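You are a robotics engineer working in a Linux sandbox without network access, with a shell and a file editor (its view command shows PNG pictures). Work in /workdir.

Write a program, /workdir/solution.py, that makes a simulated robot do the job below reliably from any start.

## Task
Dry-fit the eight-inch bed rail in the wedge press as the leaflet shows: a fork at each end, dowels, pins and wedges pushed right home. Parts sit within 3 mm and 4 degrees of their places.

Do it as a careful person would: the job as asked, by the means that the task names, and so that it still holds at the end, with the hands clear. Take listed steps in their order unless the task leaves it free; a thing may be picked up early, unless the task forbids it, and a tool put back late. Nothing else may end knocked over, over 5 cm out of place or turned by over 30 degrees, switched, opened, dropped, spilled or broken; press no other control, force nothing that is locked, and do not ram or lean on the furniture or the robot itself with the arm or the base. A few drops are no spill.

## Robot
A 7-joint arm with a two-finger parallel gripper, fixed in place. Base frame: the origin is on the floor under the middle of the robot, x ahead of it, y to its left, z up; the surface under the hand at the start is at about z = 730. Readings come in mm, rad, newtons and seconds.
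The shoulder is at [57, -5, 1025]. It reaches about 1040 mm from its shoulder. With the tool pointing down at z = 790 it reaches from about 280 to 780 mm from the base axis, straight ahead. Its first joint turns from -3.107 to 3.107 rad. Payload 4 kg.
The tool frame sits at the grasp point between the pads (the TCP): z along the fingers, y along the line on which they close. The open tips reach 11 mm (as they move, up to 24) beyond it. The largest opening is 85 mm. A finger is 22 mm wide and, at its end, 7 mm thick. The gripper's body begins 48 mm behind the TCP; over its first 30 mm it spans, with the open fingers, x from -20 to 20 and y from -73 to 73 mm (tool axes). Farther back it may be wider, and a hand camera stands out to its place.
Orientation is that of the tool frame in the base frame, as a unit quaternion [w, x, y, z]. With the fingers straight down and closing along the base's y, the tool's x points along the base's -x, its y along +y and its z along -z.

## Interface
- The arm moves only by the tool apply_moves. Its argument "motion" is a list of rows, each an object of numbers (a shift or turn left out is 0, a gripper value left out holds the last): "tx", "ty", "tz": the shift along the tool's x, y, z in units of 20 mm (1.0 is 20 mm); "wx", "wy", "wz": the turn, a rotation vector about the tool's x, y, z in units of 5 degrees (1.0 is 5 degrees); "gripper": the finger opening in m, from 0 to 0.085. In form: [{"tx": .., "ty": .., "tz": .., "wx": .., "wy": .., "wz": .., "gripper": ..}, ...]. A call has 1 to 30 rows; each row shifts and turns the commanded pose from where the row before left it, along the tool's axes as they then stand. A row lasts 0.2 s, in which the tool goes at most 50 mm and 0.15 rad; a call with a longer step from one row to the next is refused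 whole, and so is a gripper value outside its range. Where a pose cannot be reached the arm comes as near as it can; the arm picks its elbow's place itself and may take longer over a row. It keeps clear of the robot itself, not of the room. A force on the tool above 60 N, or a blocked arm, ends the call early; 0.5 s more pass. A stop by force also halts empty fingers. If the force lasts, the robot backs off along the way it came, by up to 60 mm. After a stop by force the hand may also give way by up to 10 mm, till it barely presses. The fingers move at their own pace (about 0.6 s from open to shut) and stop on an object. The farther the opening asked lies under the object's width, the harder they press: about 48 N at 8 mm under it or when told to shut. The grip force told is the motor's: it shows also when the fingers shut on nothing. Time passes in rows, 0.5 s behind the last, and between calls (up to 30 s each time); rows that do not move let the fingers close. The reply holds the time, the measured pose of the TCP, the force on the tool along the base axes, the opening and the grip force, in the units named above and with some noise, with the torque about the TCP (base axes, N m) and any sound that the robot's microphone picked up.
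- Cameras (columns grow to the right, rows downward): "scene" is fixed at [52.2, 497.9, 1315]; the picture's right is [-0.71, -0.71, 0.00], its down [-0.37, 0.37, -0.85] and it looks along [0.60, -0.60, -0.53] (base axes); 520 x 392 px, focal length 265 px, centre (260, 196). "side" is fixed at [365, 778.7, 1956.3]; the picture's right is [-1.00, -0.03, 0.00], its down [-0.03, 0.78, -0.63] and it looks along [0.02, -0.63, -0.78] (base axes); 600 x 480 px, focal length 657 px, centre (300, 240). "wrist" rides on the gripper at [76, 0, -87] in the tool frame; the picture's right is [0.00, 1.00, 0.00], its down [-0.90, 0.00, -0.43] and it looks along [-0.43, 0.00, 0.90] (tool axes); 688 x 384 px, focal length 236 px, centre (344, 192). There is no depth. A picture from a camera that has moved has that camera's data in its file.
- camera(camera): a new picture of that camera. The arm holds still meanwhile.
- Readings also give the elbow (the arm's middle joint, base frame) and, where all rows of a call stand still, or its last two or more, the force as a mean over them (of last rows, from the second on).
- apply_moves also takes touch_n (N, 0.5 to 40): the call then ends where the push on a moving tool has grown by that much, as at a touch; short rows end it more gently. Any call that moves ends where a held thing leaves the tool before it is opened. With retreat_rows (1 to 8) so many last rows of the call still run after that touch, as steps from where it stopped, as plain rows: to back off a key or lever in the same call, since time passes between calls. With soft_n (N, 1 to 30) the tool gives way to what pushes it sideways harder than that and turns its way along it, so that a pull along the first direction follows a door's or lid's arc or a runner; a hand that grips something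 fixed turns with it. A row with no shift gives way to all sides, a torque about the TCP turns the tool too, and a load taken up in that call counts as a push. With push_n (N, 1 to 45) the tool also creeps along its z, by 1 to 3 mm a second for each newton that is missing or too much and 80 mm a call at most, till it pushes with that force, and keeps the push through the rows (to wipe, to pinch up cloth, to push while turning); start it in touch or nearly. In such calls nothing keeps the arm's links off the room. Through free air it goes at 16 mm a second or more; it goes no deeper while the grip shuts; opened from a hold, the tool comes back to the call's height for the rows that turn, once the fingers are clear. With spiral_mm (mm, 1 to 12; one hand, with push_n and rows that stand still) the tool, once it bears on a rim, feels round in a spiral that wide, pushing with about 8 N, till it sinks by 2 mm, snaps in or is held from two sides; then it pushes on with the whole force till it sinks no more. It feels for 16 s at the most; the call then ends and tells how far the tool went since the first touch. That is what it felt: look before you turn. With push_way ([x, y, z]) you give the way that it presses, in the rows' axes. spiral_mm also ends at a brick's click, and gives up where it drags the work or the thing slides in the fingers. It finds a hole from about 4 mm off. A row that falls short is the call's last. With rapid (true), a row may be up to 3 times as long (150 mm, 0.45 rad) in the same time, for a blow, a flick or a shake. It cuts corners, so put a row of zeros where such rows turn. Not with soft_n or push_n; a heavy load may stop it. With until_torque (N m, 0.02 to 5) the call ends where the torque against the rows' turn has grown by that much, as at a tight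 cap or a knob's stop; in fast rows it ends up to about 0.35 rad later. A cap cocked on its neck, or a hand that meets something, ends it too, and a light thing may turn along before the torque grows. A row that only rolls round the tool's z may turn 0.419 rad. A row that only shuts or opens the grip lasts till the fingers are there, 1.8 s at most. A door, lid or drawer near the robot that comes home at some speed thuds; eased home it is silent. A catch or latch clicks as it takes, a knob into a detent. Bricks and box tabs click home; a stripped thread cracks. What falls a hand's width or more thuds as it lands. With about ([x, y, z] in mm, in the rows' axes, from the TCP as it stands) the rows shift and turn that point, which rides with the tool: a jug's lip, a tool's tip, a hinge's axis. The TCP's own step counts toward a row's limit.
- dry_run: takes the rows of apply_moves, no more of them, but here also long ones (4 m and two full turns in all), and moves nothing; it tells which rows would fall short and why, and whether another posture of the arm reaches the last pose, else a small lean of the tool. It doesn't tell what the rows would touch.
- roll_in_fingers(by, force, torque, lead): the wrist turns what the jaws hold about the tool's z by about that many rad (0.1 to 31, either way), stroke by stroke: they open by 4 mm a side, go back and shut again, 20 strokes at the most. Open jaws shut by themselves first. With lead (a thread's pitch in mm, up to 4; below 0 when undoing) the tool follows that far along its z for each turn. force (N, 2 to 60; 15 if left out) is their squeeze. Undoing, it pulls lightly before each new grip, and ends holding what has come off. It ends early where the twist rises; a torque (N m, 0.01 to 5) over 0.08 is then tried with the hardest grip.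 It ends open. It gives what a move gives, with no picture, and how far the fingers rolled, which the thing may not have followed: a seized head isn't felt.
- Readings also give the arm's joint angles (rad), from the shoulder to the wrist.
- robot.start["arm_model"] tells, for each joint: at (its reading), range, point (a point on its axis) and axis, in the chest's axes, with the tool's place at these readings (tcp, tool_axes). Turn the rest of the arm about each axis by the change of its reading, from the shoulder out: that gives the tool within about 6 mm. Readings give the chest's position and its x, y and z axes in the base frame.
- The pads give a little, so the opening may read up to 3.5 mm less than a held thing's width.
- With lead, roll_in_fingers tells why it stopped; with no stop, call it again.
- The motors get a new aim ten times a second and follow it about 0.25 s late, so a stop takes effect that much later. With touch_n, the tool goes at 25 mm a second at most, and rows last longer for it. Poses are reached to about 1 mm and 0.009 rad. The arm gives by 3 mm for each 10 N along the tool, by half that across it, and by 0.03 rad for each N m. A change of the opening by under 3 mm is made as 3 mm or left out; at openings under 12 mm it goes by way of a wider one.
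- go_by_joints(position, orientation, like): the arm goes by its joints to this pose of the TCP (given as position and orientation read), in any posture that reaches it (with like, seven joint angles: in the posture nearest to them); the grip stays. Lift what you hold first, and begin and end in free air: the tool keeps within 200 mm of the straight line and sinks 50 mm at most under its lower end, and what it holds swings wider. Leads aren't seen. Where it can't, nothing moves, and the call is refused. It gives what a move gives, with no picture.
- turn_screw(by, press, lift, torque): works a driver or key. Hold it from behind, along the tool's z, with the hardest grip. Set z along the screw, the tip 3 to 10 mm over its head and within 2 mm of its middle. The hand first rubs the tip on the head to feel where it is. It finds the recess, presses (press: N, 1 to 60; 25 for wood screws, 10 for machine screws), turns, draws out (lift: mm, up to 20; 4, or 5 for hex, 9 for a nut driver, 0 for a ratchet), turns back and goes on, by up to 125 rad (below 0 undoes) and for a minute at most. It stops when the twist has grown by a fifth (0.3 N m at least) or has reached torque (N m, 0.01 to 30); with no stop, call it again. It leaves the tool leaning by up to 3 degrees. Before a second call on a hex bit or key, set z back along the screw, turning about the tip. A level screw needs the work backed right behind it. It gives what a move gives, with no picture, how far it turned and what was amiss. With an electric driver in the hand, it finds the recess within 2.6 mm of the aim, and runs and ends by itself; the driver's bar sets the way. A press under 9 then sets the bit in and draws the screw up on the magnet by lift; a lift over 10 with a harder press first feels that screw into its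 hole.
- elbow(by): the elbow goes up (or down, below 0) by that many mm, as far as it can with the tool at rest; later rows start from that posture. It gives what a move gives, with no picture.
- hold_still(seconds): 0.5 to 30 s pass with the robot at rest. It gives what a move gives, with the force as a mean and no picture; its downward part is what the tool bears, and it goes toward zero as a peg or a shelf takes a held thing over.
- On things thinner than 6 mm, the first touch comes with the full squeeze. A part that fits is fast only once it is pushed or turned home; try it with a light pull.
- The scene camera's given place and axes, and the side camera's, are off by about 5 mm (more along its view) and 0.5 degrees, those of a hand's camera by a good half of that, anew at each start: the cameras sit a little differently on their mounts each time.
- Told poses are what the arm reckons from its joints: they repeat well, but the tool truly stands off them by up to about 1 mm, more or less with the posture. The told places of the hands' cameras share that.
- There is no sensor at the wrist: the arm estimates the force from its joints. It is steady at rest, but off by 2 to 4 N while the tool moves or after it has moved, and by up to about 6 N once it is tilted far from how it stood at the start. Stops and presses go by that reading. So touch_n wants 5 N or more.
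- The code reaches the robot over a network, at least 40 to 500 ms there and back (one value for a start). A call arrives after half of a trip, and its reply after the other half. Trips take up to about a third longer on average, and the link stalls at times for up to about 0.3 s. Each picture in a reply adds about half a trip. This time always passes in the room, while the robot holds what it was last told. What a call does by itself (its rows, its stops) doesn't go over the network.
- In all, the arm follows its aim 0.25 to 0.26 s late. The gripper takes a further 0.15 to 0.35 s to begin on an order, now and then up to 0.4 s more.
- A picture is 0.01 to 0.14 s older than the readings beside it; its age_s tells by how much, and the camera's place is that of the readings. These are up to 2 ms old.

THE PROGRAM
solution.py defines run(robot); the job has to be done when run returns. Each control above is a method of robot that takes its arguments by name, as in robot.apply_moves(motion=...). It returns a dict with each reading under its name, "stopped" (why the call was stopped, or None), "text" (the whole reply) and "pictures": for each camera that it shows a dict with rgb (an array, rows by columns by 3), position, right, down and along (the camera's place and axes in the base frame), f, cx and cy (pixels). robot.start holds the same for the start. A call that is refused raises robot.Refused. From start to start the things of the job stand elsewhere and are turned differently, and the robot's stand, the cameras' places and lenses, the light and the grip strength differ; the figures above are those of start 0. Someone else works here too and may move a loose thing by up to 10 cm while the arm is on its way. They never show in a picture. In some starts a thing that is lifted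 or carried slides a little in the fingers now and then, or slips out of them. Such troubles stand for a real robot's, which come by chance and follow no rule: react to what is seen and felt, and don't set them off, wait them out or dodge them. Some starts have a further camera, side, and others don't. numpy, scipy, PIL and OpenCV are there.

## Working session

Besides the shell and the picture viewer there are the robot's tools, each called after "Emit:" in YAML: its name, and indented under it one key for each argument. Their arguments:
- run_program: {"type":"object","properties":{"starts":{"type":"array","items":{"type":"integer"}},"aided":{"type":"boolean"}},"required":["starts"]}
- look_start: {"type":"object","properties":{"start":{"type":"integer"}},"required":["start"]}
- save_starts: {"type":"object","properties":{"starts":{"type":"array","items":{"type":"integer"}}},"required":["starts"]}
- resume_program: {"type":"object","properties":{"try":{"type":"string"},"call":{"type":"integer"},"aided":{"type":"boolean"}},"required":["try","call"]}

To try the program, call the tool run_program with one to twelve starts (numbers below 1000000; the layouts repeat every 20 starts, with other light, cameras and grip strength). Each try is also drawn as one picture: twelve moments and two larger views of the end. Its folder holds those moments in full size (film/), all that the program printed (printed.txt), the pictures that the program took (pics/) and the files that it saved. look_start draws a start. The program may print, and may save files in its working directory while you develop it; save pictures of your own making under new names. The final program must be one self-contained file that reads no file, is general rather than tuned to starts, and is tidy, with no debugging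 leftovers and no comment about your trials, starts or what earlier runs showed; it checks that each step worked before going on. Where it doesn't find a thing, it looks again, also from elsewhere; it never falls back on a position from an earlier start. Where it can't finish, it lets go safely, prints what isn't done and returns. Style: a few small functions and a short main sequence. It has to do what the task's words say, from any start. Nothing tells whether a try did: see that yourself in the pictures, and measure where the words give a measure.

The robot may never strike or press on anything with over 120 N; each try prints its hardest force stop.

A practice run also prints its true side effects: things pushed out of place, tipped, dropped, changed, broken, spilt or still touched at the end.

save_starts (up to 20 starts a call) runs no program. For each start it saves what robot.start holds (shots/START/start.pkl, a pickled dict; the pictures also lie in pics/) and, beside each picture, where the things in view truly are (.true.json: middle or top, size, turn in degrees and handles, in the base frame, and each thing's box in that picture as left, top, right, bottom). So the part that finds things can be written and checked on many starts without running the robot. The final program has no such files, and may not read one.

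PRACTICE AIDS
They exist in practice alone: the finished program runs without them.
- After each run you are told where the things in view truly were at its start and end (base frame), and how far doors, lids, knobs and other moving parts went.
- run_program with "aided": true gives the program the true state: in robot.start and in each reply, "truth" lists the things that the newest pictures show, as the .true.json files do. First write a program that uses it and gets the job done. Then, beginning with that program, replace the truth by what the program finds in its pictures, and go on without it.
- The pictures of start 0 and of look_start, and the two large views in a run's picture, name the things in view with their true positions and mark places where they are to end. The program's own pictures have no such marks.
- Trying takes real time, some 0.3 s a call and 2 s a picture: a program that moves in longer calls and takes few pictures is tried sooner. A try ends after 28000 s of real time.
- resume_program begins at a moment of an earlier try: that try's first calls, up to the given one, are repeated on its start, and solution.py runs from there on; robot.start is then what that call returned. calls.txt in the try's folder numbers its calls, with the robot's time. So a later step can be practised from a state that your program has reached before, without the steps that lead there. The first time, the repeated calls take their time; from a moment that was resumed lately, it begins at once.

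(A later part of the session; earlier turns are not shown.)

```bash
cd /workdir && cat src/a_geometry.py src/b_parts.py src/c_arm.py
```

```text
"""Dry-fit the eight-inch bed rail in the wedge press.

Every part has a small solid model. The models are found in the hand camera's
pictures by colour and fitted to their edges, on the bench and in the fingers.
Lengths are in mm, angles in degrees, and poses are 4 x 4 matrices.
"""
import collections
import contextlib
import copy
import functools
import itertools

import cv2
import numpy as np
from numpy.linalg import inv, norm
from scipy.spatial.transform import Rotation

BENCH_Z = 730.0
BOTH = (1, -1)
FAR = 30.0


class Trouble(Exception):
    """A step did not work, and may be tried again."""


class Stuck(Exception):
    """The job can't be finished."""


# ---------------------------------------------------------------- geometry

def frame(place=(0, 0, 0), turn=(0, 0, 0)):
    """The pose with this position and this rotation vector."""
    pose = np.eye(4)
    pose[:3, :3] = Rotation.from_rotvec(np.radians(turn)).as_matrix()
    pose[:3, 3] = place
    return pose


def shift(x=0, y=0, z=0):
    return frame((x, y, z))


def spin(x=0, y=0, z=0):
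    return frame(turn=(x, y, z))


def unframe(pose):
    """Position and rotation vector of a pose, as six numbers."""
    return np.r_[pose[:3, 3], np.degrees(Rotation.from_matrix(pose[:3, :3]).as_rotvec())]


def tool_pose(place, yaw, tilt=0, lean=0):
    """Fingers down with the camera on the side of yaw, then tipped toward that side by tilt."""
    return frame(place, (0, 0, yaw)) @ spin(x=180) @ spin(lean, tilt)


def apply(pose, points):
    return np.asarray(points, float) @ pose[:3, :3].T + pose[:3, 3]


def unit(vectors):
    return vectors / (norm(vectors, axis=-1, keepdims=True) + 1e-12)


def heading(vector):
    return np.degrees(np.arctan2(vector[1], vector[0]))


def wrap(angle):
    return (angle + 180) % 360 - 180


class Solid:
    """A convex body between two matching rings of corners."""

    def __init__(self, ring_a, ring_b, round_sides=False):
        a, b = np.array(ring_a, float), np.array(ring_b, float)
        n, after = len(a), np.roll(np.arange(len(a)), -1)
        self.corners = np.vstack([a, b])
        ends = [np.cross(r[n // 3] - r[0], r[2 * n // 3] - r[0]) for r in (a, b)]
        normals = unit(np.vstack([np.cross(b[after] - a, b - a[after]), ends]))
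        anchors = np.vstack([a, a[0], b[0]])
        normals *= np.sign(np.sum(normals * (anchors - self.corners.mean(0)), 1))[:, None]
        self.planes = np.c_[normals, -np.sum(normals * anchors, 1)]
        self.edges = [edge for i, j in enumerate(after) for edge in (
            (a[i], a[j], normals[i], normals[n], True),
            (b[i], b[j], normals[i], normals[n + 1], True),
            (a[i], b[i], normals[i], normals[i - 1 if i else n - 1], not round_sides))]

    def heights(self, points):
        """How far each point lies outside each face."""
        return points @ self.planes[:, :3].T + self.planes[:, 3]

    def hides(self, points, eye):
        near, far = self.heights(points) + 0.15, self.heights(eye) + 0.15
        cut = near / (near - far + 1e-12)
        enter = np.where(near > 0, np.where(far < 0, cut, 2), 0).max(1)
        return enter < np.where((near < 0) & (far > 0), cut, 1).min(1)


def slab(outline, x):
    """The solid with this outline in y and z, between two values of x."""
    return Solid(*[[(end, y, z) for y, z in outline] for end in x])


def box(x, y, z):
    return slab([(y[0], z[0]), (y[1], z[0]), (y[1], z[1]), (y[0], z[1])], x)


def circle(centre, axis, radius, n=24):
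    axis = unit(np.array(axis, float))
    u = unit(np.cross(axis, (0, 1, 0) if abs(axis[1]) < 0.9 else (1, 0, 0)))
    angles = np.arange(n) * 2 * np.pi / n
    return centre + radius * (np.outer(np.cos(angles), u) + np.outer(np.sin(angles), np.cross(axis, u)))


def rod(start, end, radius, end_radius=None):
    axis = np.subtract(end, start)
    return Solid(circle(start, axis, radius), circle(end, axis, end_radius or radius), True)


class Shape:
    """Solids and hole mouths, with points along the edges that a camera can see."""

    def __init__(self, solids, holes=(), spacing=2.5, painted=None):
        self.solids, self.painted = solids, painted or self
        self.corners = np.vstack([solid.corners for solid in solids])
        self.middle = (self.corners.min(0) + self.corners.max(0)) / 2
        self.radius = norm(self.corners - self.middle, axis=1).max()
        edges = [edge for solid in solids for edge in solid.edges]
        for centre, normal, radius in holes:
            rim = circle(centre, normal, radius)
            edges += [(p, q, normal, normal, True) for p, q in zip(rim, np.roll(rim, 1, 0))]
        rows = []
        for p, q, face_a, face_b, sharp in edges:
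            n = max(1, round(norm(q - p) / spacing))
            rows += [np.r_[p + (q - p) * (i + 0.5) / n, unit(q - p), face_a, face_b, sharp, norm(q - p) / n]
                     for i in range(n)]
        rows = np.array(rows)
        filled = sum(self.distance(rows[:, :3] + 0.3 * (a * rows[:, 6:9] + b * rows[:, 9:12])) < -0.01
                     for a, b in ((1, -1), (-1, 1), (1, 1)))
        rows = rows[filled % 2 == 0]
        self.points, self.tangents, self.faces_a, self.faces_b = np.hsplit(rows[:, :12], 4)
        self.sharp, self.lengths = rows[:, 12] > 0, rows[:, 13]
        self.skin = self.points[np.unique(np.round(self.points / 7), axis=0, return_index=True)[1]]
        self.core = solids[0].corners.mean(0)

    def flesh(self):
        """Some points that lie well inside the painted body."""
        points = np.random.default_rng(0).uniform(self.corners.min(0), self.corners.max(0), (900, 3))
        return points[self.painted.distance(points) < -1][:20]

    def distance(self, points):
        """A lower bound of the points' distance from the shape, below 0 inside it."""
        return np.min([solid.heights(points).max(1) for solid in self.solids], 0)

    def facing(self, eye):
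        """The numbers of the edge points that are turned to this eye."""
        rays = unit(eye - self.points)
        a, b = np.sum(rays * self.faces_a, 1), np.sum(rays * self.faces_b, 1)
        return np.flatnonzero(np.where(self.sharp, np.maximum(a, b) > np.where(a == b, 0.25, 0.02), a * b < 0))

    def hides(self, points, eye):
        """Which of the points lie behind the shape for this eye."""
        near = norm(np.cross(unit(points - eye), self.middle - eye), axis=1) < self.radius
        if near.any():
            near[near] = np.any([solid.hides(points[near], eye) for solid in self.solids], 0)
        return near


def finger_reach(opening):
    """How far the finger tips stand beyond the TCP."""
    return np.interp(opening, (0, 10, 20, 32, 46, 60, 72, 85), (23.8, 24, 23.8, 23.1, 21.4, 18.7, 15.6, 11))


@functools.cache
def gripper_shape(opening):
    """The gripper's body and fingers, in the tool frame."""
    half, tip = opening / 2, finger_reach(opening)
    knuckle = np.interp(opening, (0, 46), (66, 76)), np.interp(opening, (0, 46, 85), (-62, -78, -95))
    solids = [box((-20, 20), (-42, 42), (-100, -49))]
    for s in BOTH:
        solids += [
            box((-11.3, 11.3), (s * half, s * (half + 7.5)), (tip - 38, tip)),
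            slab([(s * (half + y), tip - z) for y, z in ((7, 2), (13, 8), (17, 40), (7, 40))], (-9, 9)),
            slab([(s * (half + 1), tip - 43), (s * (half + 5), tip - 38), (s * (half + 33), tip - 43),
                  (s * knuckle[0], knuckle[1]), (s * 8, -80)], (-17, 17))]
    return Shape(solids, spacing=6)


WRIST_SHAPE = Shape(
    [rod((0, 0, -92), (0, 0, -300), 40), box((-54, -25), (-18, 18), (-127, -80)),
     box((40, 86), (-48, 48), (-168, -136)),
     Solid(*[[(x, y, z) for x, z in ((60, -98), (91, -82), (103, -106), (72, -124))] for y in (-17, 17)])],
    spacing=6)

# ---------------------------------------------------------------- the parts
# Frames have z up and x along the press. The press's y points to the robot.

POST_X, POST_INNER, POST_OUTER, POST_FRONT, POST_TOP = 173.1, 158.2, 188.0, 30.2, 295.0
BASE_TOP, BLOCK_TOP, PIN_Z, FORK_X = 18.0, 55.5, 273.6, 128.0
WIDE, NARROW, FORK_SLOT, FORK_HEIGHT, BATTEN_HEIGHT = 133.0, 70.0, 90.0, 104.0, 22.0
DOWEL_HOLES = (-120, 120, -72, 72, -24, 24)

PRESS = Shape(
    [box((-200, 200), (-55, 55), (0, BASE_TOP))]
    + [box((a * 55.4, a * 104.7), (b * 10.5, b * 39.8), (BASE_TOP, BLOCK_TOP)) for a in BOTH for b in BOTH]
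    + [box((a * POST_INNER, a * POST_OUTER), (b * 10.3, b * POST_FRONT), (BASE_TOP, POST_TOP))
       for a in BOTH for b in BOTH]
    + [box((a * 151.8, a * POST_OUTER), (-10.3, 10.3), (BASE_TOP, 57)) for a in BOTH],
    [((a * POST_X, b * y, PIN_Z), (0, b * side, 0), 5.4)
     for a in BOTH for b in BOTH for y, side in ((POST_FRONT, 1), (10.3, -1))])
WIDE_BOARD = Shape([box((-150, 150), (-9.8, 9.8), (0, WIDE))], [((x, 0, WIDE), (0, 0, 1), 4.95) for x in DOWEL_HOLES])
NARROW_BOARD = Shape([box((-150, 150), (-9.7, 9.7), (0, NARROW))])
BATTEN = Shape([box((-156.8, 156.8), (-16, 16), (0, BATTEN_HEIGHT))]
               + [box((a * 156.8, a * 218), (-9.4, 9.4), (0, BATTEN_HEIGHT)) for a in BOTH])
FORK = Shape([box((-14.7, 14.7), (-23, 23), (FORK_SLOT, FORK_HEIGHT))]
             + [box((-14.7, 14.7), (b * 10.6, b * 23), (0, FORK_SLOT)) for b in BOTH], spacing=1.5)
WEDGE = Shape([box((0, 24), (-16, 16), (0, 20)),
               Solid(*[[(-66.3, y, 0), (0, y, 0), (0, y, 12), (-66.3, y, 6)] for y in (-8.8, 8.8)])], spacing=1.5)
KNOB = Shape([rod((0, 0, 0), (22.3, 0, 0), 10.7)])
PIN = Shape(KNOB.solids + [rod((0, 0, 0), (-69, 0, 0), 4.9), rod((-69, 0, 0), (-72.5, 0, 0), 4.9, 3)],
            spacing=1.5, painted=KNOB)
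DOWEL = Shape([rod((0, 0, 3), (0, 0, 41), 4.65), rod((0, 0, 3), (0, 0, 0.2), 4.65, 3.2),
               rod((0, 0, 41), (0, 0, 43.8), 4.65, 3.2)], spacing=1.5)
DOWEL_BLOCK = Shape([box((-60, 60), (-38, 38), (0, 18))])
PIN_CRADLE = Shape([box((-45, 45), (-24, 24), (0, 26))])
DOWEL_SEATS = [(x, y, 4) for x in (44, 0, -44) for y in (22, -22)]
LEAFLET = Shape([slab([(0, 1), (-152, 264), (-193, 1)], (-210, 210))], spacing=6)
BENCH = Shape([box((-830, 430), (-275, 235), (-40, 0))], spacing=999)
WALL_AND_SHELVES = Shape([box((-900, 700), (-400, -280), (-40, 900)), box((-900, -335), (420, 900), (-40, 900))],
                         spacing=999)
RACK = Shape([box((259, 391), (y - 15, y + 15), (0, 38)) for y in (-78, 122)], spacing=6)
ROBOT_COLUMN = Shape([rod((60, 0, 600), (60, 0, 1120), 60)], spacing=25)

# A tone is log(red / green), log(green / blue) and log(green). A colour runs from a shaded to a lit tone.
TONES = np.float32([[1, 0, 0], [-1, 1, 1], [0, -1, 0]])
MAT_TONE = (-0.25, -0.32, -2.21)
PINE = (0.58, 0.86, -2.8), (0.28, 0.52, -0.4)
BEECH = (0.40, 0.68, -2.2), (0.23, 0.42, -0.4)
CHERRY = (0.85, 0.77, -3.1), (0.38, 0.47, -0.4)
MAPLE = (0.16, 0.31, -1.2), (0.10, 0.27, 0.0)
WALNUT = (0.77, 0.50, -4.7), (0.69, 0.49, -2.6)
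BLUE = (-1.0, -1.07, -3.1), (-0.65, -0.81, -1.4)
RED = (1.55, 0.33, -3.1), (1.0, 0.20, -1.4)


class Thing:
    """A part or a fixture. While it is held, grip is its pose in the tool frame."""

    def __init__(self, name, shape, colour=None, rise=0, pose=None):
        self.name, self.shape, self.colour, self.rest = name, shape, colour, shift(z=rise)
        self.pose, self.grip, self.hides_others, self.axis = pose, None, True, np.zeros(3)

    def pose_at(self, tool):
        return self.pose if self.grip is None else tool @ self.grip

    def put(self, pose):
        """Set the grip of a held thing, else the pose."""
        self.pose, self.grip = (pose, None) if self.grip is None else (self.pose, pose)

    @property
    def centre(self):
        return apply(self.pose, self.shape.middle)

    def lies_as(self, pose):
        """Whether the thing takes up about the same room as at that pose, and the same way up unless it is round."""
        corners, others = apply(self.pose, self.shape.corners), apply(pose, self.shape.corners)
        return (norm(corners[:, None] - others, axis=2).min(1).max() < 6 + self.shape.radius / 8
                and (self.axis.any() or self.pose[:3, 2] @ pose[:3, 2] > 0))

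    def distance(self, points):
        """A lower bound of the nearest point's distance from the thing, up to FAR."""
        local, corners = apply(inv(self.pose), points), self.shape.corners
        near = local[np.all((local > corners.min(0) - FAR) & (local < corners.max(0) + FAR), 1)]
        return min(FAR, self.shape.distance(near).min()) if len(near) else FAR

    def pivot(self, tool):
        """The level frame that small moves of the thing are told in: at its middle, or between the pads."""
        at = self.pose @ frame(self.shape.middle) if self.grip is None else tool @ shift(z=14)
        return inv(self.pose_at(tool)) @ frame(at[:3, 3], (0, 0, heading(at[:3, 1]) - 90))

    def gap(self, *others):
        """The least distance from the other things, up to FAR."""
        near = [t for t in others if norm(self.centre - t.centre) < self.shape.radius + t.shape.radius + FAR]
        return min((a.distance(apply(b.pose, b.shape.skin)) for t in near for a, b in ((self, t), (t, self))),
                   default=FAR)


# A hold has the tool's pose in the part's frame. Its play tells how readily the part swings in the fingers.
Hold = collections.namedtuple("Hold", "penalty tool width opening play")

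HALF_TURN = [np.eye(4), spin(z=180)]
ROLLS = [spin(x=angle) for angle in (0, 15, -15)]
SPINS = [spin(z=angle) for angle in range(0, 360, 30)]
LENGTHWISE, CROSSWISE = (0, 180), (90, -90)


def holds(pinch, width, bite, yaws=LENGTHWISE, penalty=0, play=0.25):
    """Holds from above that close on this point of a part, with the finger tips going bite beyond it."""
    return [Hold(penalty + abs(tilt) / 2 + 14 - room,
                 tool_pose(pinch, yaw, tilt) @ shift(z=bite - finger_reach(width)), width, width + room, play)
            for tilt in (-30, -25, -20, -10, 0, 10, 20, 25, 30) for yaw in yaws for room in (14, 7)]


def holds_along(top, width, *depths):
    """Holds that go this deep under the top of a long part: best the deepest, and at its middle."""
    return [hold for depth in depths for x in (0, 30, 60) for hold in holds(
        (x, 0, top - depth / 2), width, depth / 2, penalty=(max(depths) - depth) / 3 + x / 2.5, play=1)]


def holds_all_round(pinch, width, turn=(0, 0, 0), bites=(7, 3), penalty=0):
    """Holds from all sides that close on this point along the turned y, with the pads' middles or their corners."""
    spots = [(0, bite) for bite in bites] + [(side * 8.9, 2.2) for side in BOTH]
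    return [Hold(penalty + 24 - bite - room + abs(aside) / 3, frame(pinch, turn) @ tool_pose((0, 0, 0), yaw, tilt)
                 @ shift(aside, 0, bite - finger_reach(width)), width, width + room, 0.25)
            for tilt in range(-180, 180, 15) for yaw in LENGTHWISE for room in (12, 5) for aside, bite in spots]


class Part(Thing):
    """A loose thing, with what is known of its kind.

    back: where it is pushed home.  spare: holds that serve only to set it down in the open.
    rise: its height where it is laid out.  falls: the turns in which it may come to lie.
    tips: those from which it tips upright.  turns: moves that leave it the same.  axis: that of a round part."""

    def __init__(self, name, shape, colour, back, holds, spare=(), rise=0, falls=(), tips=(), turns=HALF_TURN,
                 axis=(0, 0, 0)):
        super().__init__(name, shape, colour, rise)
        self.holds, self.spare = [sorted(choices, key=lambda hold: hold.penalty) for choices in (holds, spare or holds)]
        self.lies, self.uprights = [[shift(z=-apply(turn, shape.corners)[:, 2].min()) @ turn
                                     for turn in [np.eye(4), *others]] for others in (falls, tips)]
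        self.back, self.turns, self.axis, self.long = back, turns, np.array(axis), shape.radius > 100
        self.hold, self.origin, self.tried, self.lost = None, None, (), False

    def lay(self):
        """Take out the roll of a round part, and lay the part flat on a side that it nearly lies on."""
        pose = max((self.pose @ spin(*self.axis * angle) for angle in range(360)), key=lambda p: p[2, 2] - p[2, 0])
        up = max(((pose @ turn)[:3, :3] @ rest[2, :3] for turn in self.turns for rest in self.lies), key=lambda v: v[2])
        middle = frame(self.centre)
        self.pose = middle @ spin(*np.degrees(np.cross(up, (0, 0, 1))) * (up[2] > 0.993)) @ inv(middle) @ pose


def make_parts():
    ends = [np.eye(4), frame((0, 0, 44), (0, 180, 0))]
    flips = [frame((0, 0, BATTEN_HEIGHT), turn) for turn in ((180, 0, 0), (0, 180, 0))]
    kinds = {
        Part("wide board", WIDE_BOARD, CHERRY, (0, 0, WIDE), holds_along(WIDE, 20, 54, 34), rise=4): 1,
        Part("narrow board", NARROW_BOARD, CHERRY, (0, 0, NARROW), holds_along(NARROW, 20, 54, 34), rise=4): 1,
        Part("batten", BATTEN, MAPLE, (0, 0, BATTEN_HEIGHT), holds_along(BATTEN_HEIGHT, 32, 16),
             holds_along(BATTEN_HEIGHT, 32, 16) + holds_all_round((0, 0, 11), 22, (90, 0, 0), (-3,)),
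             falls=[spin(x=90)], tips=[spin(x=47)], turns=HALF_TURN + flips): 1,
        Part("fork", FORK, WALNUT, (0, 0, FORK_HEIGHT), holds((0, 0, 90), 46, 13),
             holds_all_round((0, 0, 90), 46, bites=(12, 5)) + holds_all_round((0, 0, 45), 46, bites=(12, 5))
             + holds_all_round((0, 0, 95), 30, (0, 0, 90), (12, 5)),
             falls=[spin(y=90), spin(x=90), spin(y=180)]): 2,
        Part("wedge", WEDGE, RED, (25, 0, 20), holds((15, 0, 13), 32, 7),
             holds((12, 0, 16), 24, 2.5, CROSSWISE) + holds((12, 0, 16), 24, 2.5, (72, -72, 108, -108), 6)
             + holds_all_round((12, 0, 10), 32) + holds_all_round((12, 0, 16), 24, (0, 0, 90), (3,))
             + holds_all_round((12, 0, 10), 20, (90, 0, 0), (7, -3))
             + holds_all_round((-16, 0, 5), 17.6, bites=(3,), penalty=10),
             falls=[spin(y=90), spin(y=-6.2) @ spin(x=90), spin(y=-6.2) @ spin(x=-90), spin(y=-12) @ spin(x=180)],
             turns=[np.eye(4)]): 2,
        Part("pin", PIN, BLUE, (23.2, 0, 10.7), holds((14, 0, 0), 22, 10) + holds((14, 0, 0), 22, 4.5, penalty=25),
             holds_all_round((11, 0, 0), 22) + holds_all_round((-25, 0, 0), 10, bites=(3,)),
             rise=25, falls=[spin(y=-4.8)], turns=ROLLS, axis=(1, 0, 0)): 2,
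        Part("dowel", DOWEL, BEECH, (0, 0, 44),
             holds((0, 0, 33), 10, 10, play=0.01) + holds_all_round((0, 0, 37), 10, bites=(3,), penalty=50),
             holds_all_round((0, 0, 24), 10, bites=(3,)) + holds_all_round((0, 0, 37), 10, bites=(3,))
             + holds_all_round((0, 0, 22), 44, (90, 0, 0), (3,), 20),
             rise=4, falls=[spin(y=90)], turns=[end @ turn for end in ends for turn in SPINS],
             axis=(0, 0, 1)): len(DOWEL_HOLES)}
    return [copy.copy(part) for part, count in kinds.items() for _ in range(count)]

# ---------------------------------------------------------------- the arm

SHOULDER, UPPER_ARM, FOREARM, WRIST = np.array([60.0, 0.0, 1025.0]), 420.8, 314.4, 309.5
FINGER_GIVE = 0.06  # mm for each newton of a push


def bearing(place):
    return heading(place - SHOULDER)


def tool_angles(tool):
    """The yaw, tilt and lean of a tool pose, with the yaw unwrapped as the last joint turns."""
    x, y, z, w = Rotation.from_matrix((tool @ spin(x=180))[:3, :3]).as_quat()
    yaw = np.degrees(2 * np.arctan2(z, w))
    lean, tilt, _ = unframe(spin(x=180) @ spin(z=-yaw) @ tool)[3:]
    return np.array([bearing(tool[:3, 3]) + wrap(yaw - bearing(tool[:3, 3])), tilt, lean])


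def forearm(tool):
    """Elbow and wrist for this tool pose, or None if the joints don't reach it with ease."""
    to_wrist = tool[:3, 3] - WRIST * tool[:3, 2] - SHOULDER
    span = norm(to_wrist)
    if not 256 < span < 726 or norm(to_wrist[:2]) < 150:
        return None
    across = unit(np.cross((0, 0, 1), to_wrist))
    along = (span ** 2 + UPPER_ARM ** 2 - FOREARM ** 2) / (2 * span)
    elbow = unit(to_wrist) * along + np.cross(unit(to_wrist), across) * np.sqrt(UPPER_ARM ** 2 - along ** 2)
    lower = unit(to_wrist - elbow)
    hinge = np.cross(lower, tool[:3, 2])
    roll = np.degrees(np.arctan2(hinge @ tool[:3, 0], -hinge @ tool[:3, 1]))
    if hinge @ across < 0.12 or lower @ tool[:3, 2] < -0.39 or abs(roll) > 165:
        return None
    return SHOULDER + elbow, SHOULDER + to_wrist


def between(start, end, step, turn):
    """Tool poses after start up to end, at most step mm and turn degrees apart."""
    a, b = [np.r_[pose[:3, 3], tool_angles(pose)] for pose in (start, end)]
    n = int(np.ceil(max(norm((b - a)[:3]) / step, norm((b - a)[3:]) / turn, 1e-3)))
    return [tool_pose(v[:3], *v[3:]) for v in np.linspace(a, b, n + 1)[1:]]


class Arm:
    """Moves the tool through poses, and keeps track of the pose that it was last told."""

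    def __init__(self, robot):
        self.robot = robot
        self.reading, self.offset = robot.start, np.eye(4)
        self.aim = self.tool

    @property
    def tool(self):
        pose = frame(self.reading["position"])
        pose[:3, :3] = Rotation.from_quat(np.roll(self.reading["orientation"], -1)).as_matrix()
        return self.offset @ pose

    @property
    def opening(self):
        return self.reading["opening"]

    @property
    def force(self):
        return np.array(self.reading["wrist_force"])

    def register(self, offset):
        """Take this as the way from the told poses to the true ones."""
        self.aim, self.offset = offset @ inv(self.offset) @ self.aim, offset

    def follow(self, poses, **options):
        """Go through the poses, one a row. Tells whether the arm came through without a stop."""
        for first in range(0, len(poses), 30):
            rows, passed = [], [self.aim]
            for pose in poses[first:first + 30]:
                row = np.round(unframe(inv(self.aim) @ pose) / (20, 20, 20, 5, 5, 5), 2)
                rows.append(dict(zip(("tx", "ty", "tz", "wx", "wy", "wz"), row.tolist())))
                passed += [self.aim @ frame(row[:3] * 20 * k, row[3:] * 5 * k) for k in np.linspace(0, 1, 41)[1:]]
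                self.aim = passed[-1]
            self.reading = self.robot.apply_moves(motion=rows, **options)
            if self.reading["stopped"] or "out of reach" in self.reading["text"]:
                place = self.tool[:3, 3]
                self.aim = min(passed, key=lambda pose: norm(pose[:3, 3] - place))
                if norm(self.aim[:3, 3] - place) > 3:
                    self.aim = self.tool
                return False
        return True

    def move(self, *goals, step=30, turn=6.5, **options):
        """Go to the goals on straight lines."""
        legs = zip((self.aim,) + goals, goals)
        return self.follow([pose for a, b in legs for pose in between(a, b, step, turn)], **options)

    def settle(self):
        """In free air the tool stands at its aim, but for the arm's scatter."""
        misses = zip(unframe(inv(self.aim) @ self.tool).reshape(2, 3), (1.2, 0.6))
        self.aim = self.aim @ frame(*[miss * (0.35 if norm(miss) < scatter else 1) for miss, scatter in misses])

    def glide(self, *goals, **options):
        """Go through free air."""
        if not self.move(*goals, **options):
            raise Trouble(f"the arm was stopped on its way: {self.reading['stopped']}")
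        self.settle()

    def shove(self, home, way, enough, limit):
        """Push toward home in small steps, and steer against the arm's sideways give. Gives the distance left.

        The push ends at the limit's force, or where less than enough is left and it meets a firm stop."""
        rest, ahead = self.force, (home - self.tool)[:3, 3] @ way
        for _ in range(30):
            aim = frame((3 - ahead) * way) @ home @ inv(self.tool) @ self.aim
            moved, before = self.move(aim, step=5), ahead
            force, ahead = (rest - self.force) @ way, (home - self.tool)[:3, 3] @ way
            left = ahead + force * FINGER_GIVE
            print(f"  press {left:.1f}/{force:.0f}", moved, unframe(inv(home) @ self.tool), home[:3, :3].T @ (self.force - rest)) #D
            if not moved or force > limit or left < -4 or (left < enough and before - ahead < 1 and force > limit / 3):
                break
        return left

    def take_posture(self, pose):
        """Go to this pose by the joints, into the posture that the ways are planned for."""
        angle, told = bearing(pose[:3, 3]), inv(self.offset) @ pose
        with contextlib.suppress(self.robot.Refused):
            self.reading = self.robot.go_by_joints(
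                position=told[:3, 3].tolist(),
                orientation=np.roll(Rotation.from_matrix(told[:3, :3]).as_quat(), 1).tolist(),
                like=np.radians([angle, 10, 0, 80, 0, 90, tool_angles(pose)[0] - angle]).tolist())
            self.aim = self.tool if self.reading["stopped"] else pose
        print("  POSTURE", self.reading["joint angles"], unframe(inv(pose) @ self.tool), self.reading["stopped"]) #D

    def lift_elbow(self):
        """The ways are planned for an elbow that stands over the line from shoulder to wrist."""
        joints = forearm(self.aim)
        if joints and norm(self.reading["elbow"] - joints[0]) > 50:
            print("  ELBOW", self.robot.n, norm(self.reading["elbow"] - joints[0]), self.reading["joint angles"]) #D
            self.reading = self.robot.elbow(by=300)
            print("   ->", norm(self.reading["elbow"] - joints[0]), self.reading["joint angles"]) #D

    def set_fingers(self, opening):
        self.reading = self.robot.apply_moves(motion=[{"gripper": float(np.clip(opening, 0, 85)) / 1000}])
```

```bash
cd /workdir && cat src/f_cell.py src/g_find.py
```

```text
# ---------------------------------------------------------------- the work cell

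class Seat:
    """Where a part belongs on its base.

    lead: the shifts from there that lead to it, the last one at its mouth.  short: how far from home
    the fingers let go of it.  enough: how far from home it may be let go of, to be pushed home."""

    def __init__(self, kind, base, place, lead, turns=HALF_TURN, short=0, enough=4):
        self.kind, self.base, self.place, self.lead, self.turns = kind, base, place, np.array(lead, float), turns
        self.way, self.short, self.enough = -np.round(unit(self.lead[-1])), short, enough
        self.part = None

    def pose(self, away=(0, 0, 0)):
        return self.base.pose @ frame(away) @ self.place

    @property
    def direction(self):
        return self.base.pose[:3, :3] @ self.way

    def path(self):
        return [self.pose(away) for away in self.lead] + [self.pose(-self.short * self.way)]

    def offset(self, pose):
        """How a part at this pose stands off the seat, along and about the base's axes."""
        place = frame(self.place[:3, 3])
        return unframe(inv(self.base.pose @ place) @ pose @ inv(self.place) @ place)

    def left(self, pose):
        """How far a part at this pose has still to go in."""
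        return -self.offset(pose)[:3] @ self.way


def make_seats(press, wide):
    """The seats in the order of the leaflet."""
    fork_z = BASE_TOP + WIDE + NARROW - FORK_SLOT
    batten_z = fork_z + FORK_HEIGHT
    return (
        [Seat("wide board", press, shift(z=BASE_TOP), [(0, 66, 62), (0, 0, 62), (0, 0, 44)], enough=20)]
        + [Seat("dowel", wide, shift(x, 0, WIDE - 22), [(-np.sign(x) * 12, 0, 62), (0, 0, 28)], short=6, enough=10)
           for x in DOWEL_HOLES]
        + [Seat("narrow board", wide, shift(z=WIDE), [(0, 66, 42), (0, 0, 42), (0, 0, 28)], enough=12)]
        + [Seat("fork", press, shift(a * FORK_X, 0, fork_z), [(-a * 30, 0, 115), (0, 0, 96)], enough=20) for a in BOTH]
        + [Seat("batten", press, shift(z=batten_z), [(0, 0, 85), (0, 0, 66)], enough=12)]
        + [Seat("pin", press, frame((a * POST_X, POST_FRONT, PIN_Z), (0, 0, 90)),
                [(0, 100, 0), (0, 79, 0)], ROLLS, enough=20) for a in BOTH]
        + [Seat("wedge", press, frame((a * POST_OUTER, 0, batten_z + BATTEN_HEIGHT), (0, 0, 90 - a * 90)),
                [(a * 78, 0, 16), (a * 72, 0, 2)], [np.eye(4)], short=20, enough=28) for a in BOTH])


class Cell:
    """The robot with what it knows of the bench."""

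    def __init__(self, robot):
        self.arm, self.parts = Arm(robot), make_parts()
        self.press, self.leaflet = Thing("press", PRESS, PINE), Thing("leaflet", LEAFLET)
        self.block, self.cradle = Thing("dowel block", DOWEL_BLOCK, BEECH), Thing("pin cradle", PIN_CRADLE, BEECH)
        self.bench, self.walls, self.rack = Thing("bench", BENCH), Thing("walls", WALL_AND_SHELVES), Thing("rack", RACK)
        self.room = [self.bench, self.walls, self.rack, Thing("robot", ROBOT_COLUMN, pose=np.eye(4))]
        self.sight = Sight([self.press, self.leaflet, self.block, self.cradle] + self.parts,
                           inv(self.arm.tool) @ camera_pose(robot.start["pictures"]["wrist"]))
        self.seats = make_seats(self.press, self.parts[0])
        self.held, self.first_views = None, []

    @property
    def slipped(self):
        return self.held is not None and self.arm.opening < self.held.hold.width - 4.5

    def loose(self, kind=None):
        return [part for part in self.parts
                if kind in (None, part.name) and all(seat.part is not part for seat in self.seats)]

    def obstacles(self, *but):
        return [t for t in self.room + self.sight.things if t.pose is not None and t.grip is None and t not in but]

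    def space(self):
        return Space(self.obstacles(), self.arm.opening, self.held)

    def tool_at(self, seat, away=(0, 0, 0)):
        """The tool pose that has the held part this far from its seat."""
        return seat.pose(away) @ inv(self.held.grip)

    def shifted_to(self, seat, away):
        """The aim that brings the held part there by a mere shift, as the arm scatters anew with each turn."""
        aim = self.arm.aim.copy()
        aim[:3, 3] = seat.pose(away)[:3, 3] - self.arm.tool[:3, :3] @ self.held.grip[:3, 3]
        return aim

    def go_round(self, goal, floor):
        """Go round the obstacles, in stages that are short enough to keep the elbow up."""
        way = [self.arm.aim] + self.space().route(self.arm.aim, goal, floor)
        poses = [pose for a, b in zip(way, way[1:]) if not np.allclose(a, b) for pose in between(a, b, 30, 6.5)]
        for first in range(0, len(poses), 8):
            self.arm.lift_elbow()
            self.arm.glide(*poses[first:first + 8])

    def travel(self, goal, floor=BENCH_Z + 170):
        """Go to the goal. An upper arm that has rolled over is first rolled back, high over the bench."""
        if abs(self.arm.reading["joint angles"][2]) > 1.8 and not (self.held and self.held.long):
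            self.go_round(lookout(bearing(self.arm.aim[:3, 3])), floor)
            self.arm.take_posture(self.arm.aim)
        self.go_round(goal, floor)

    def look(self):
        """Take a picture, and learn from the press in it where the tool stands."""
        picture = self.arm.robot.camera(camera="wrist")["pictures"]["wrist"]
        told = camera_pose(picture) @ inv(self.sight.told_mount)
        view = View(picture, told, self.arm.opening)
        if self.first_views:
            known = self.press.pose
            self.sight.refine(self.press, [view], np.repeat([0.4, 0.03], 3), (3, 2, 1.5))
            self.arm.register(known @ inv(self.press.pose))
            self.press.pose = known
            view.tool = view.hand.pose = self.arm.offset @ told
        return view

    def views_from(self, poses):
        """Views from those of the poses that there is room for."""
        for pose in poses:
            if self.space().gap(pose) > 15:
                with contextlib.suppress(Trouble):
                    self.travel(pose)
                yield self.look()

    def views_of(self, place, height, yaws=None):
        """Views of a place from this height over it or more, from those sides that the arm gets to."""
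        for yaw in bearing(place) + np.array([135, 45, -45, -135]) if yaws is None else yaws:
            poses = (raised(tool_pose(place, yaw) @ shift(0.4 * (z - place[2]) - 60), z)
                     for z in np.arange(min(place[2] + height, BENCH_Z + 400), BENCH_Z + 440, 30))
            yield from itertools.islice(self.views_from(poses), 1)

    def places(self):
        """Places from over which the whole bench is seen."""
        return apply(self.press.pose, [(-350, 70, 0), (-90, 90, 0), (170, 90, 0), (300, -90, 0), (40, -150, 0)])

# ---------------------------------------------------------------- finding things

# Tool places, yaws and tilts in the press's frame.
VIEWPOINTS = (((-250, 150, 400), 150, 15), ((-380, 60, 350), 180, 10), ((-130, 0, 370), 180, 20),
              ((130, 0, 370), 180, 0), ((250, 110, 400), -150, 15), ((0, 60, 370), -90, 0),
              ((-200, 110, 400), -60, 15), ((-130, 0, 370), 0, 0), ((130, 0, 370), 0, 0),
              ((330, 40, 380), 0, 20), ((60, 130, 400), 20, 15))


def calibrate(cell, views):
    """Fit the press and the camera's mount to the views. Tells whether they bear the press out."""
    sight, press = cell.sight, cell.press
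    if press.pose[:2, 1] @ (press.centre - SHOULDER)[:2] > 0:
        press.pose = press.pose @ spin(z=180)
    press.pose[2, 3], sight.mount, sight.clarity = BENCH_Z, sight.told_mount, 1.0
    sight.refine(press, views, (10, 10, 0.03, 0.2, 0.2, 5), (10, 8, 6, 5, 4, 3, 2.5, 1.5, 1.5), (3, 0.4))
    sight.clarity = sight.merit(press, views)
    print("  PRESS", sight.clarity, unframe(press.pose), len(views)) #D
    cell.bench.pose = cell.walls.pose = cell.rack.pose = press.pose
    return sight.clarity > 0.5


def find_press(cell):
    """Look for the press from where the hand starts, then from elsewhere. Gives views from all round it."""
    arm, sight, press, start = cell.arm, cell.sight, cell.press, bearing(cell.arm.aim[:3, 3])
    arm.move(shift(z=max(0, BENCH_Z + 440 - arm.aim[2, 3])) @ arm.aim)
    arm.take_posture(lookout(start, -120))
    views = []
    for angle in (start, start / 2 - 20, start / 2 + 20, 50):
        cell.bench.pose = cell.walls.pose = cell.rack.pose = press.pose = None
        views += cell.views_from(lookout(angle, twist) for twist in (-120, 0, 120))
        sight.balance(views)
        if sight.search(press, views, shift(300, -100, BENCH_Z), (500, 700)) and calibrate(cell, views):
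            stands = [polar(press.pose @ tool_pose(place, yaw, tilt)) for place, yaw, tilt in VIEWPOINTS]
            around = list(cell.views_from(from_polar(a, np.clip(r, 330, 560), *rest) for a, r, *rest in stands))
            if around and calibrate(cell, around):
                sight.balance(around)
                return around
    raise Stuck("the press is not found")


def survey(cell):
    """Find the press and the things round it, with further views for what isn't seen at once."""
    sight, views = cell.sight, find_press(cell)
    ground, places = cell.press.pose, list(cell.places())
    cell.first_views = views
    fits = [sight.ranked(cell.leaflet, views, [(1, ground @ shift(x, -80))])[0] for x in range(-520, -300, 10)]
    cell.leaflet.pose = max(fits, key=lambda fit: fit[0])[1]
    for thing in [cell.block, cell.cradle] + [part for part in cell.parts if part.name != "dowel"]:
        while sight.search(thing, views, ground @ shift(-50), (600, 300)) < 0.42:
            thing.pose = None
            if not places:
                raise Stuck(f"the {thing.name} is not found")
            views += cell.views_of(places.pop(), 340)
        print("  found", thing.name, round(sight.merit(thing, views), 2), unframe(inv(ground) @ thing.pose)) #D
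        cell.block.hides_others = cell.cradle.hides_others = False
    for dowel, place in zip(cell.loose("dowel"), DOWEL_SEATS):
        dowel.pose = cell.block.pose @ frame(place)


def lose(part):
    part.lost = True
    raise Trouble(f"the {part.name} is not where it was")


def confirm(cell, part, view, ends=True):
    """Refit a part where it was seen last. The ends of a long one may be out of view."""
    before = part.pose
    cell.sight.refine(part, [view], (10 if ends else 0.1, 10, 0.3, 0.03, 0.03, 10))
    merit = min(cell.sight.merit(part, [view], axis) for axis in (None, 0 if ends and part.long else None))
    print("   sees", cell.arm.robot.n, part.name, round(merit, 2), unframe(inv(before) @ part.pose)) #D
    if merit < 0.38:
        part.pose = before
        lose(part)


def landing(cell, part):
    """The pose that the part has when it has dropped straight down."""
    falling, obstacles = copy.copy(part), cell.obstacles(part)
    while falling.gap(*obstacles) > -1.5 and falling.centre[2] > BENCH_Z:
        falling.pose = shift(z=-1.5) @ falling.pose
    return shift(z=2) @ falling.pose


def evidence(cell, part, views, former):
    """How much better these views show the part than the first views do, or than chance near a former place."""
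    stayed = any(norm(part.centre - apply(pose, part.shape.middle)) < part.shape.radius / 2
                 and abs(pose[:3, 2] @ part.pose[:3, 2]) > 0.7 for pose in former)
    others, may_fit_holes = cell.obstacles(part, cell.leaflet), stayed or part.axis.any()
    solid = [other for other in others if not may_fit_holes or other.name in (part.name, "bench")]
    buried = not stayed and min(other.distance(apply(part.pose, [part.shape.core])) for other in others) < 2.5
    if buried or part.gap(*others) > 6 or part.gap(*solid) < -2.8:
        return 0
    return cell.sight.merit(part, views) - min(cell.sight.merit(part, cell.first_views), 0.3 if stayed else 1)


def candidates(cell, part, views, place, hints):
    """Lists of poses of a part near this place: as hinted or flat on the bench, then on or against other things."""
    sight, span = cell.sight, (170 + part.shape.radius,) * 2
    guesses = [guess for rest in part.lies + [part.rest]
               for guess in sight.guesses(part, views, frame(place), span, rest, cell.first_views)]
    yield sight.ranked(part, views, [(1, pose) for pose in hints] + guesses, tries=14)
    for low, high in () if part.long else ((4.5, 110), (BASE_TOP + WIDE + 5, 270)):
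        places = place + np.mgrid[-170:171:4, -170:171:4, low:high:4].reshape(3, -1).T
        yield sight.ranked(part, views, sight.tumbled(part, views, places), (5, 5, 5, 10, 10, 10), 30)


def by_place(part, fits):
    """The poses of the likely fits, in groups that have the part at about the same place, the best first."""
    groups = {}
    for _, part.pose in sorted((fit for fit in fits if fit[0] > 0.18), key=lambda fit: -fit[0]):
        place = next((place for place in groups if norm(place - part.centre) < part.shape.radius / 2), part.centre)
        groups.setdefault(tuple(place), []).append(part.pose)
    return list(groups.items())


def sightings(cell, part, places, former):
    """Evidence and pose of what may be the part near these places, each time checked from close by."""
    for height, place in itertools.product((330, 190), places):
        part.pose = None
        far = list(cell.views_of(place, height))
        views = list(far)
        for fits in candidates(cell, part, views, place, former) if far else ():
            fits = [(evidence(cell, part, views, former), part.pose) for _, part.pose in fits]
            print("   flat", [(round(float(m), 2), apply(inv(cell.press.pose) @ p, part.shape.middle).round()) for m, p in sorted(fits, key=lambda fit: -fit[0])[:3]]) #D
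            for centre, poses in by_place(part, fits)[:2]:
                part.pose, rivals = poses[0], []
                close = list(cell.views_of(np.array(centre), 70 + 1.2 * part.shape.radius))
                views += close
                for part.pose in poses[:5]:
                    cell.sight.fit_freely(part, close + far)
                    rivals.append((evidence(cell, part, close + far, former), part.pose))
                    print("  find", cell.arm.robot.n, part.name, round(cell.sight.merit(part, close + far), 2), round(rivals[-1][0], 2), apply(inv(cell.press.pose), part.centre), part.pose[2, :3]) #D
                yield max(rivals, key=lambda fit: fit[0])


def find(cell, part):
    """Look for a part that has been moved or has fallen: round where it was seen last, then all over the bench."""
    last, former = np.r_[part.centre[:2], BENCH_Z], [pose for pose in (part.pose, part.origin) if pose is not None]
    cell.travel(raised(cell.arm.aim, BENCH_Z + 360, True))
    cell.arm.set_fingers(85)
    best = 0.2, None
    for places in [last], sorted(cell.places(), key=lambda place: norm(place - last)):
        for sighting in sightings(cell, part, places, former) if best[0] < 0.3 else ():
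            best = max(best, sighting, key=lambda fit: fit[0])
            if best[0] > 0.42:
                break
    part.pose, part.lost = best[1], False
    if part.pose is None:
        raise Stuck(f"the {part.name} is not found")


def inspect(cell, seat):
    """See how a part stands off its seat."""
    part, before = seat.part, seat.part.pose
    for view in cell.views_of(part.centre, 130, heading(cell.press.pose[:3, 0]) + np.array([-90, 0, 180])):
        cell.sight.refine(part, [view], (2 if part.long else 5, 0.05, 1, 0.1, 0.3, 0.1))
        merit = cell.sight.merit(part, [view])
        print("  seated", cell.arm.robot.n, part.name, round(merit, 2), seat.offset(part.pose)) #D
        if merit > 0.45:
            return seat.offset(part.pose)
        part.pose = before
    lose(part)
```

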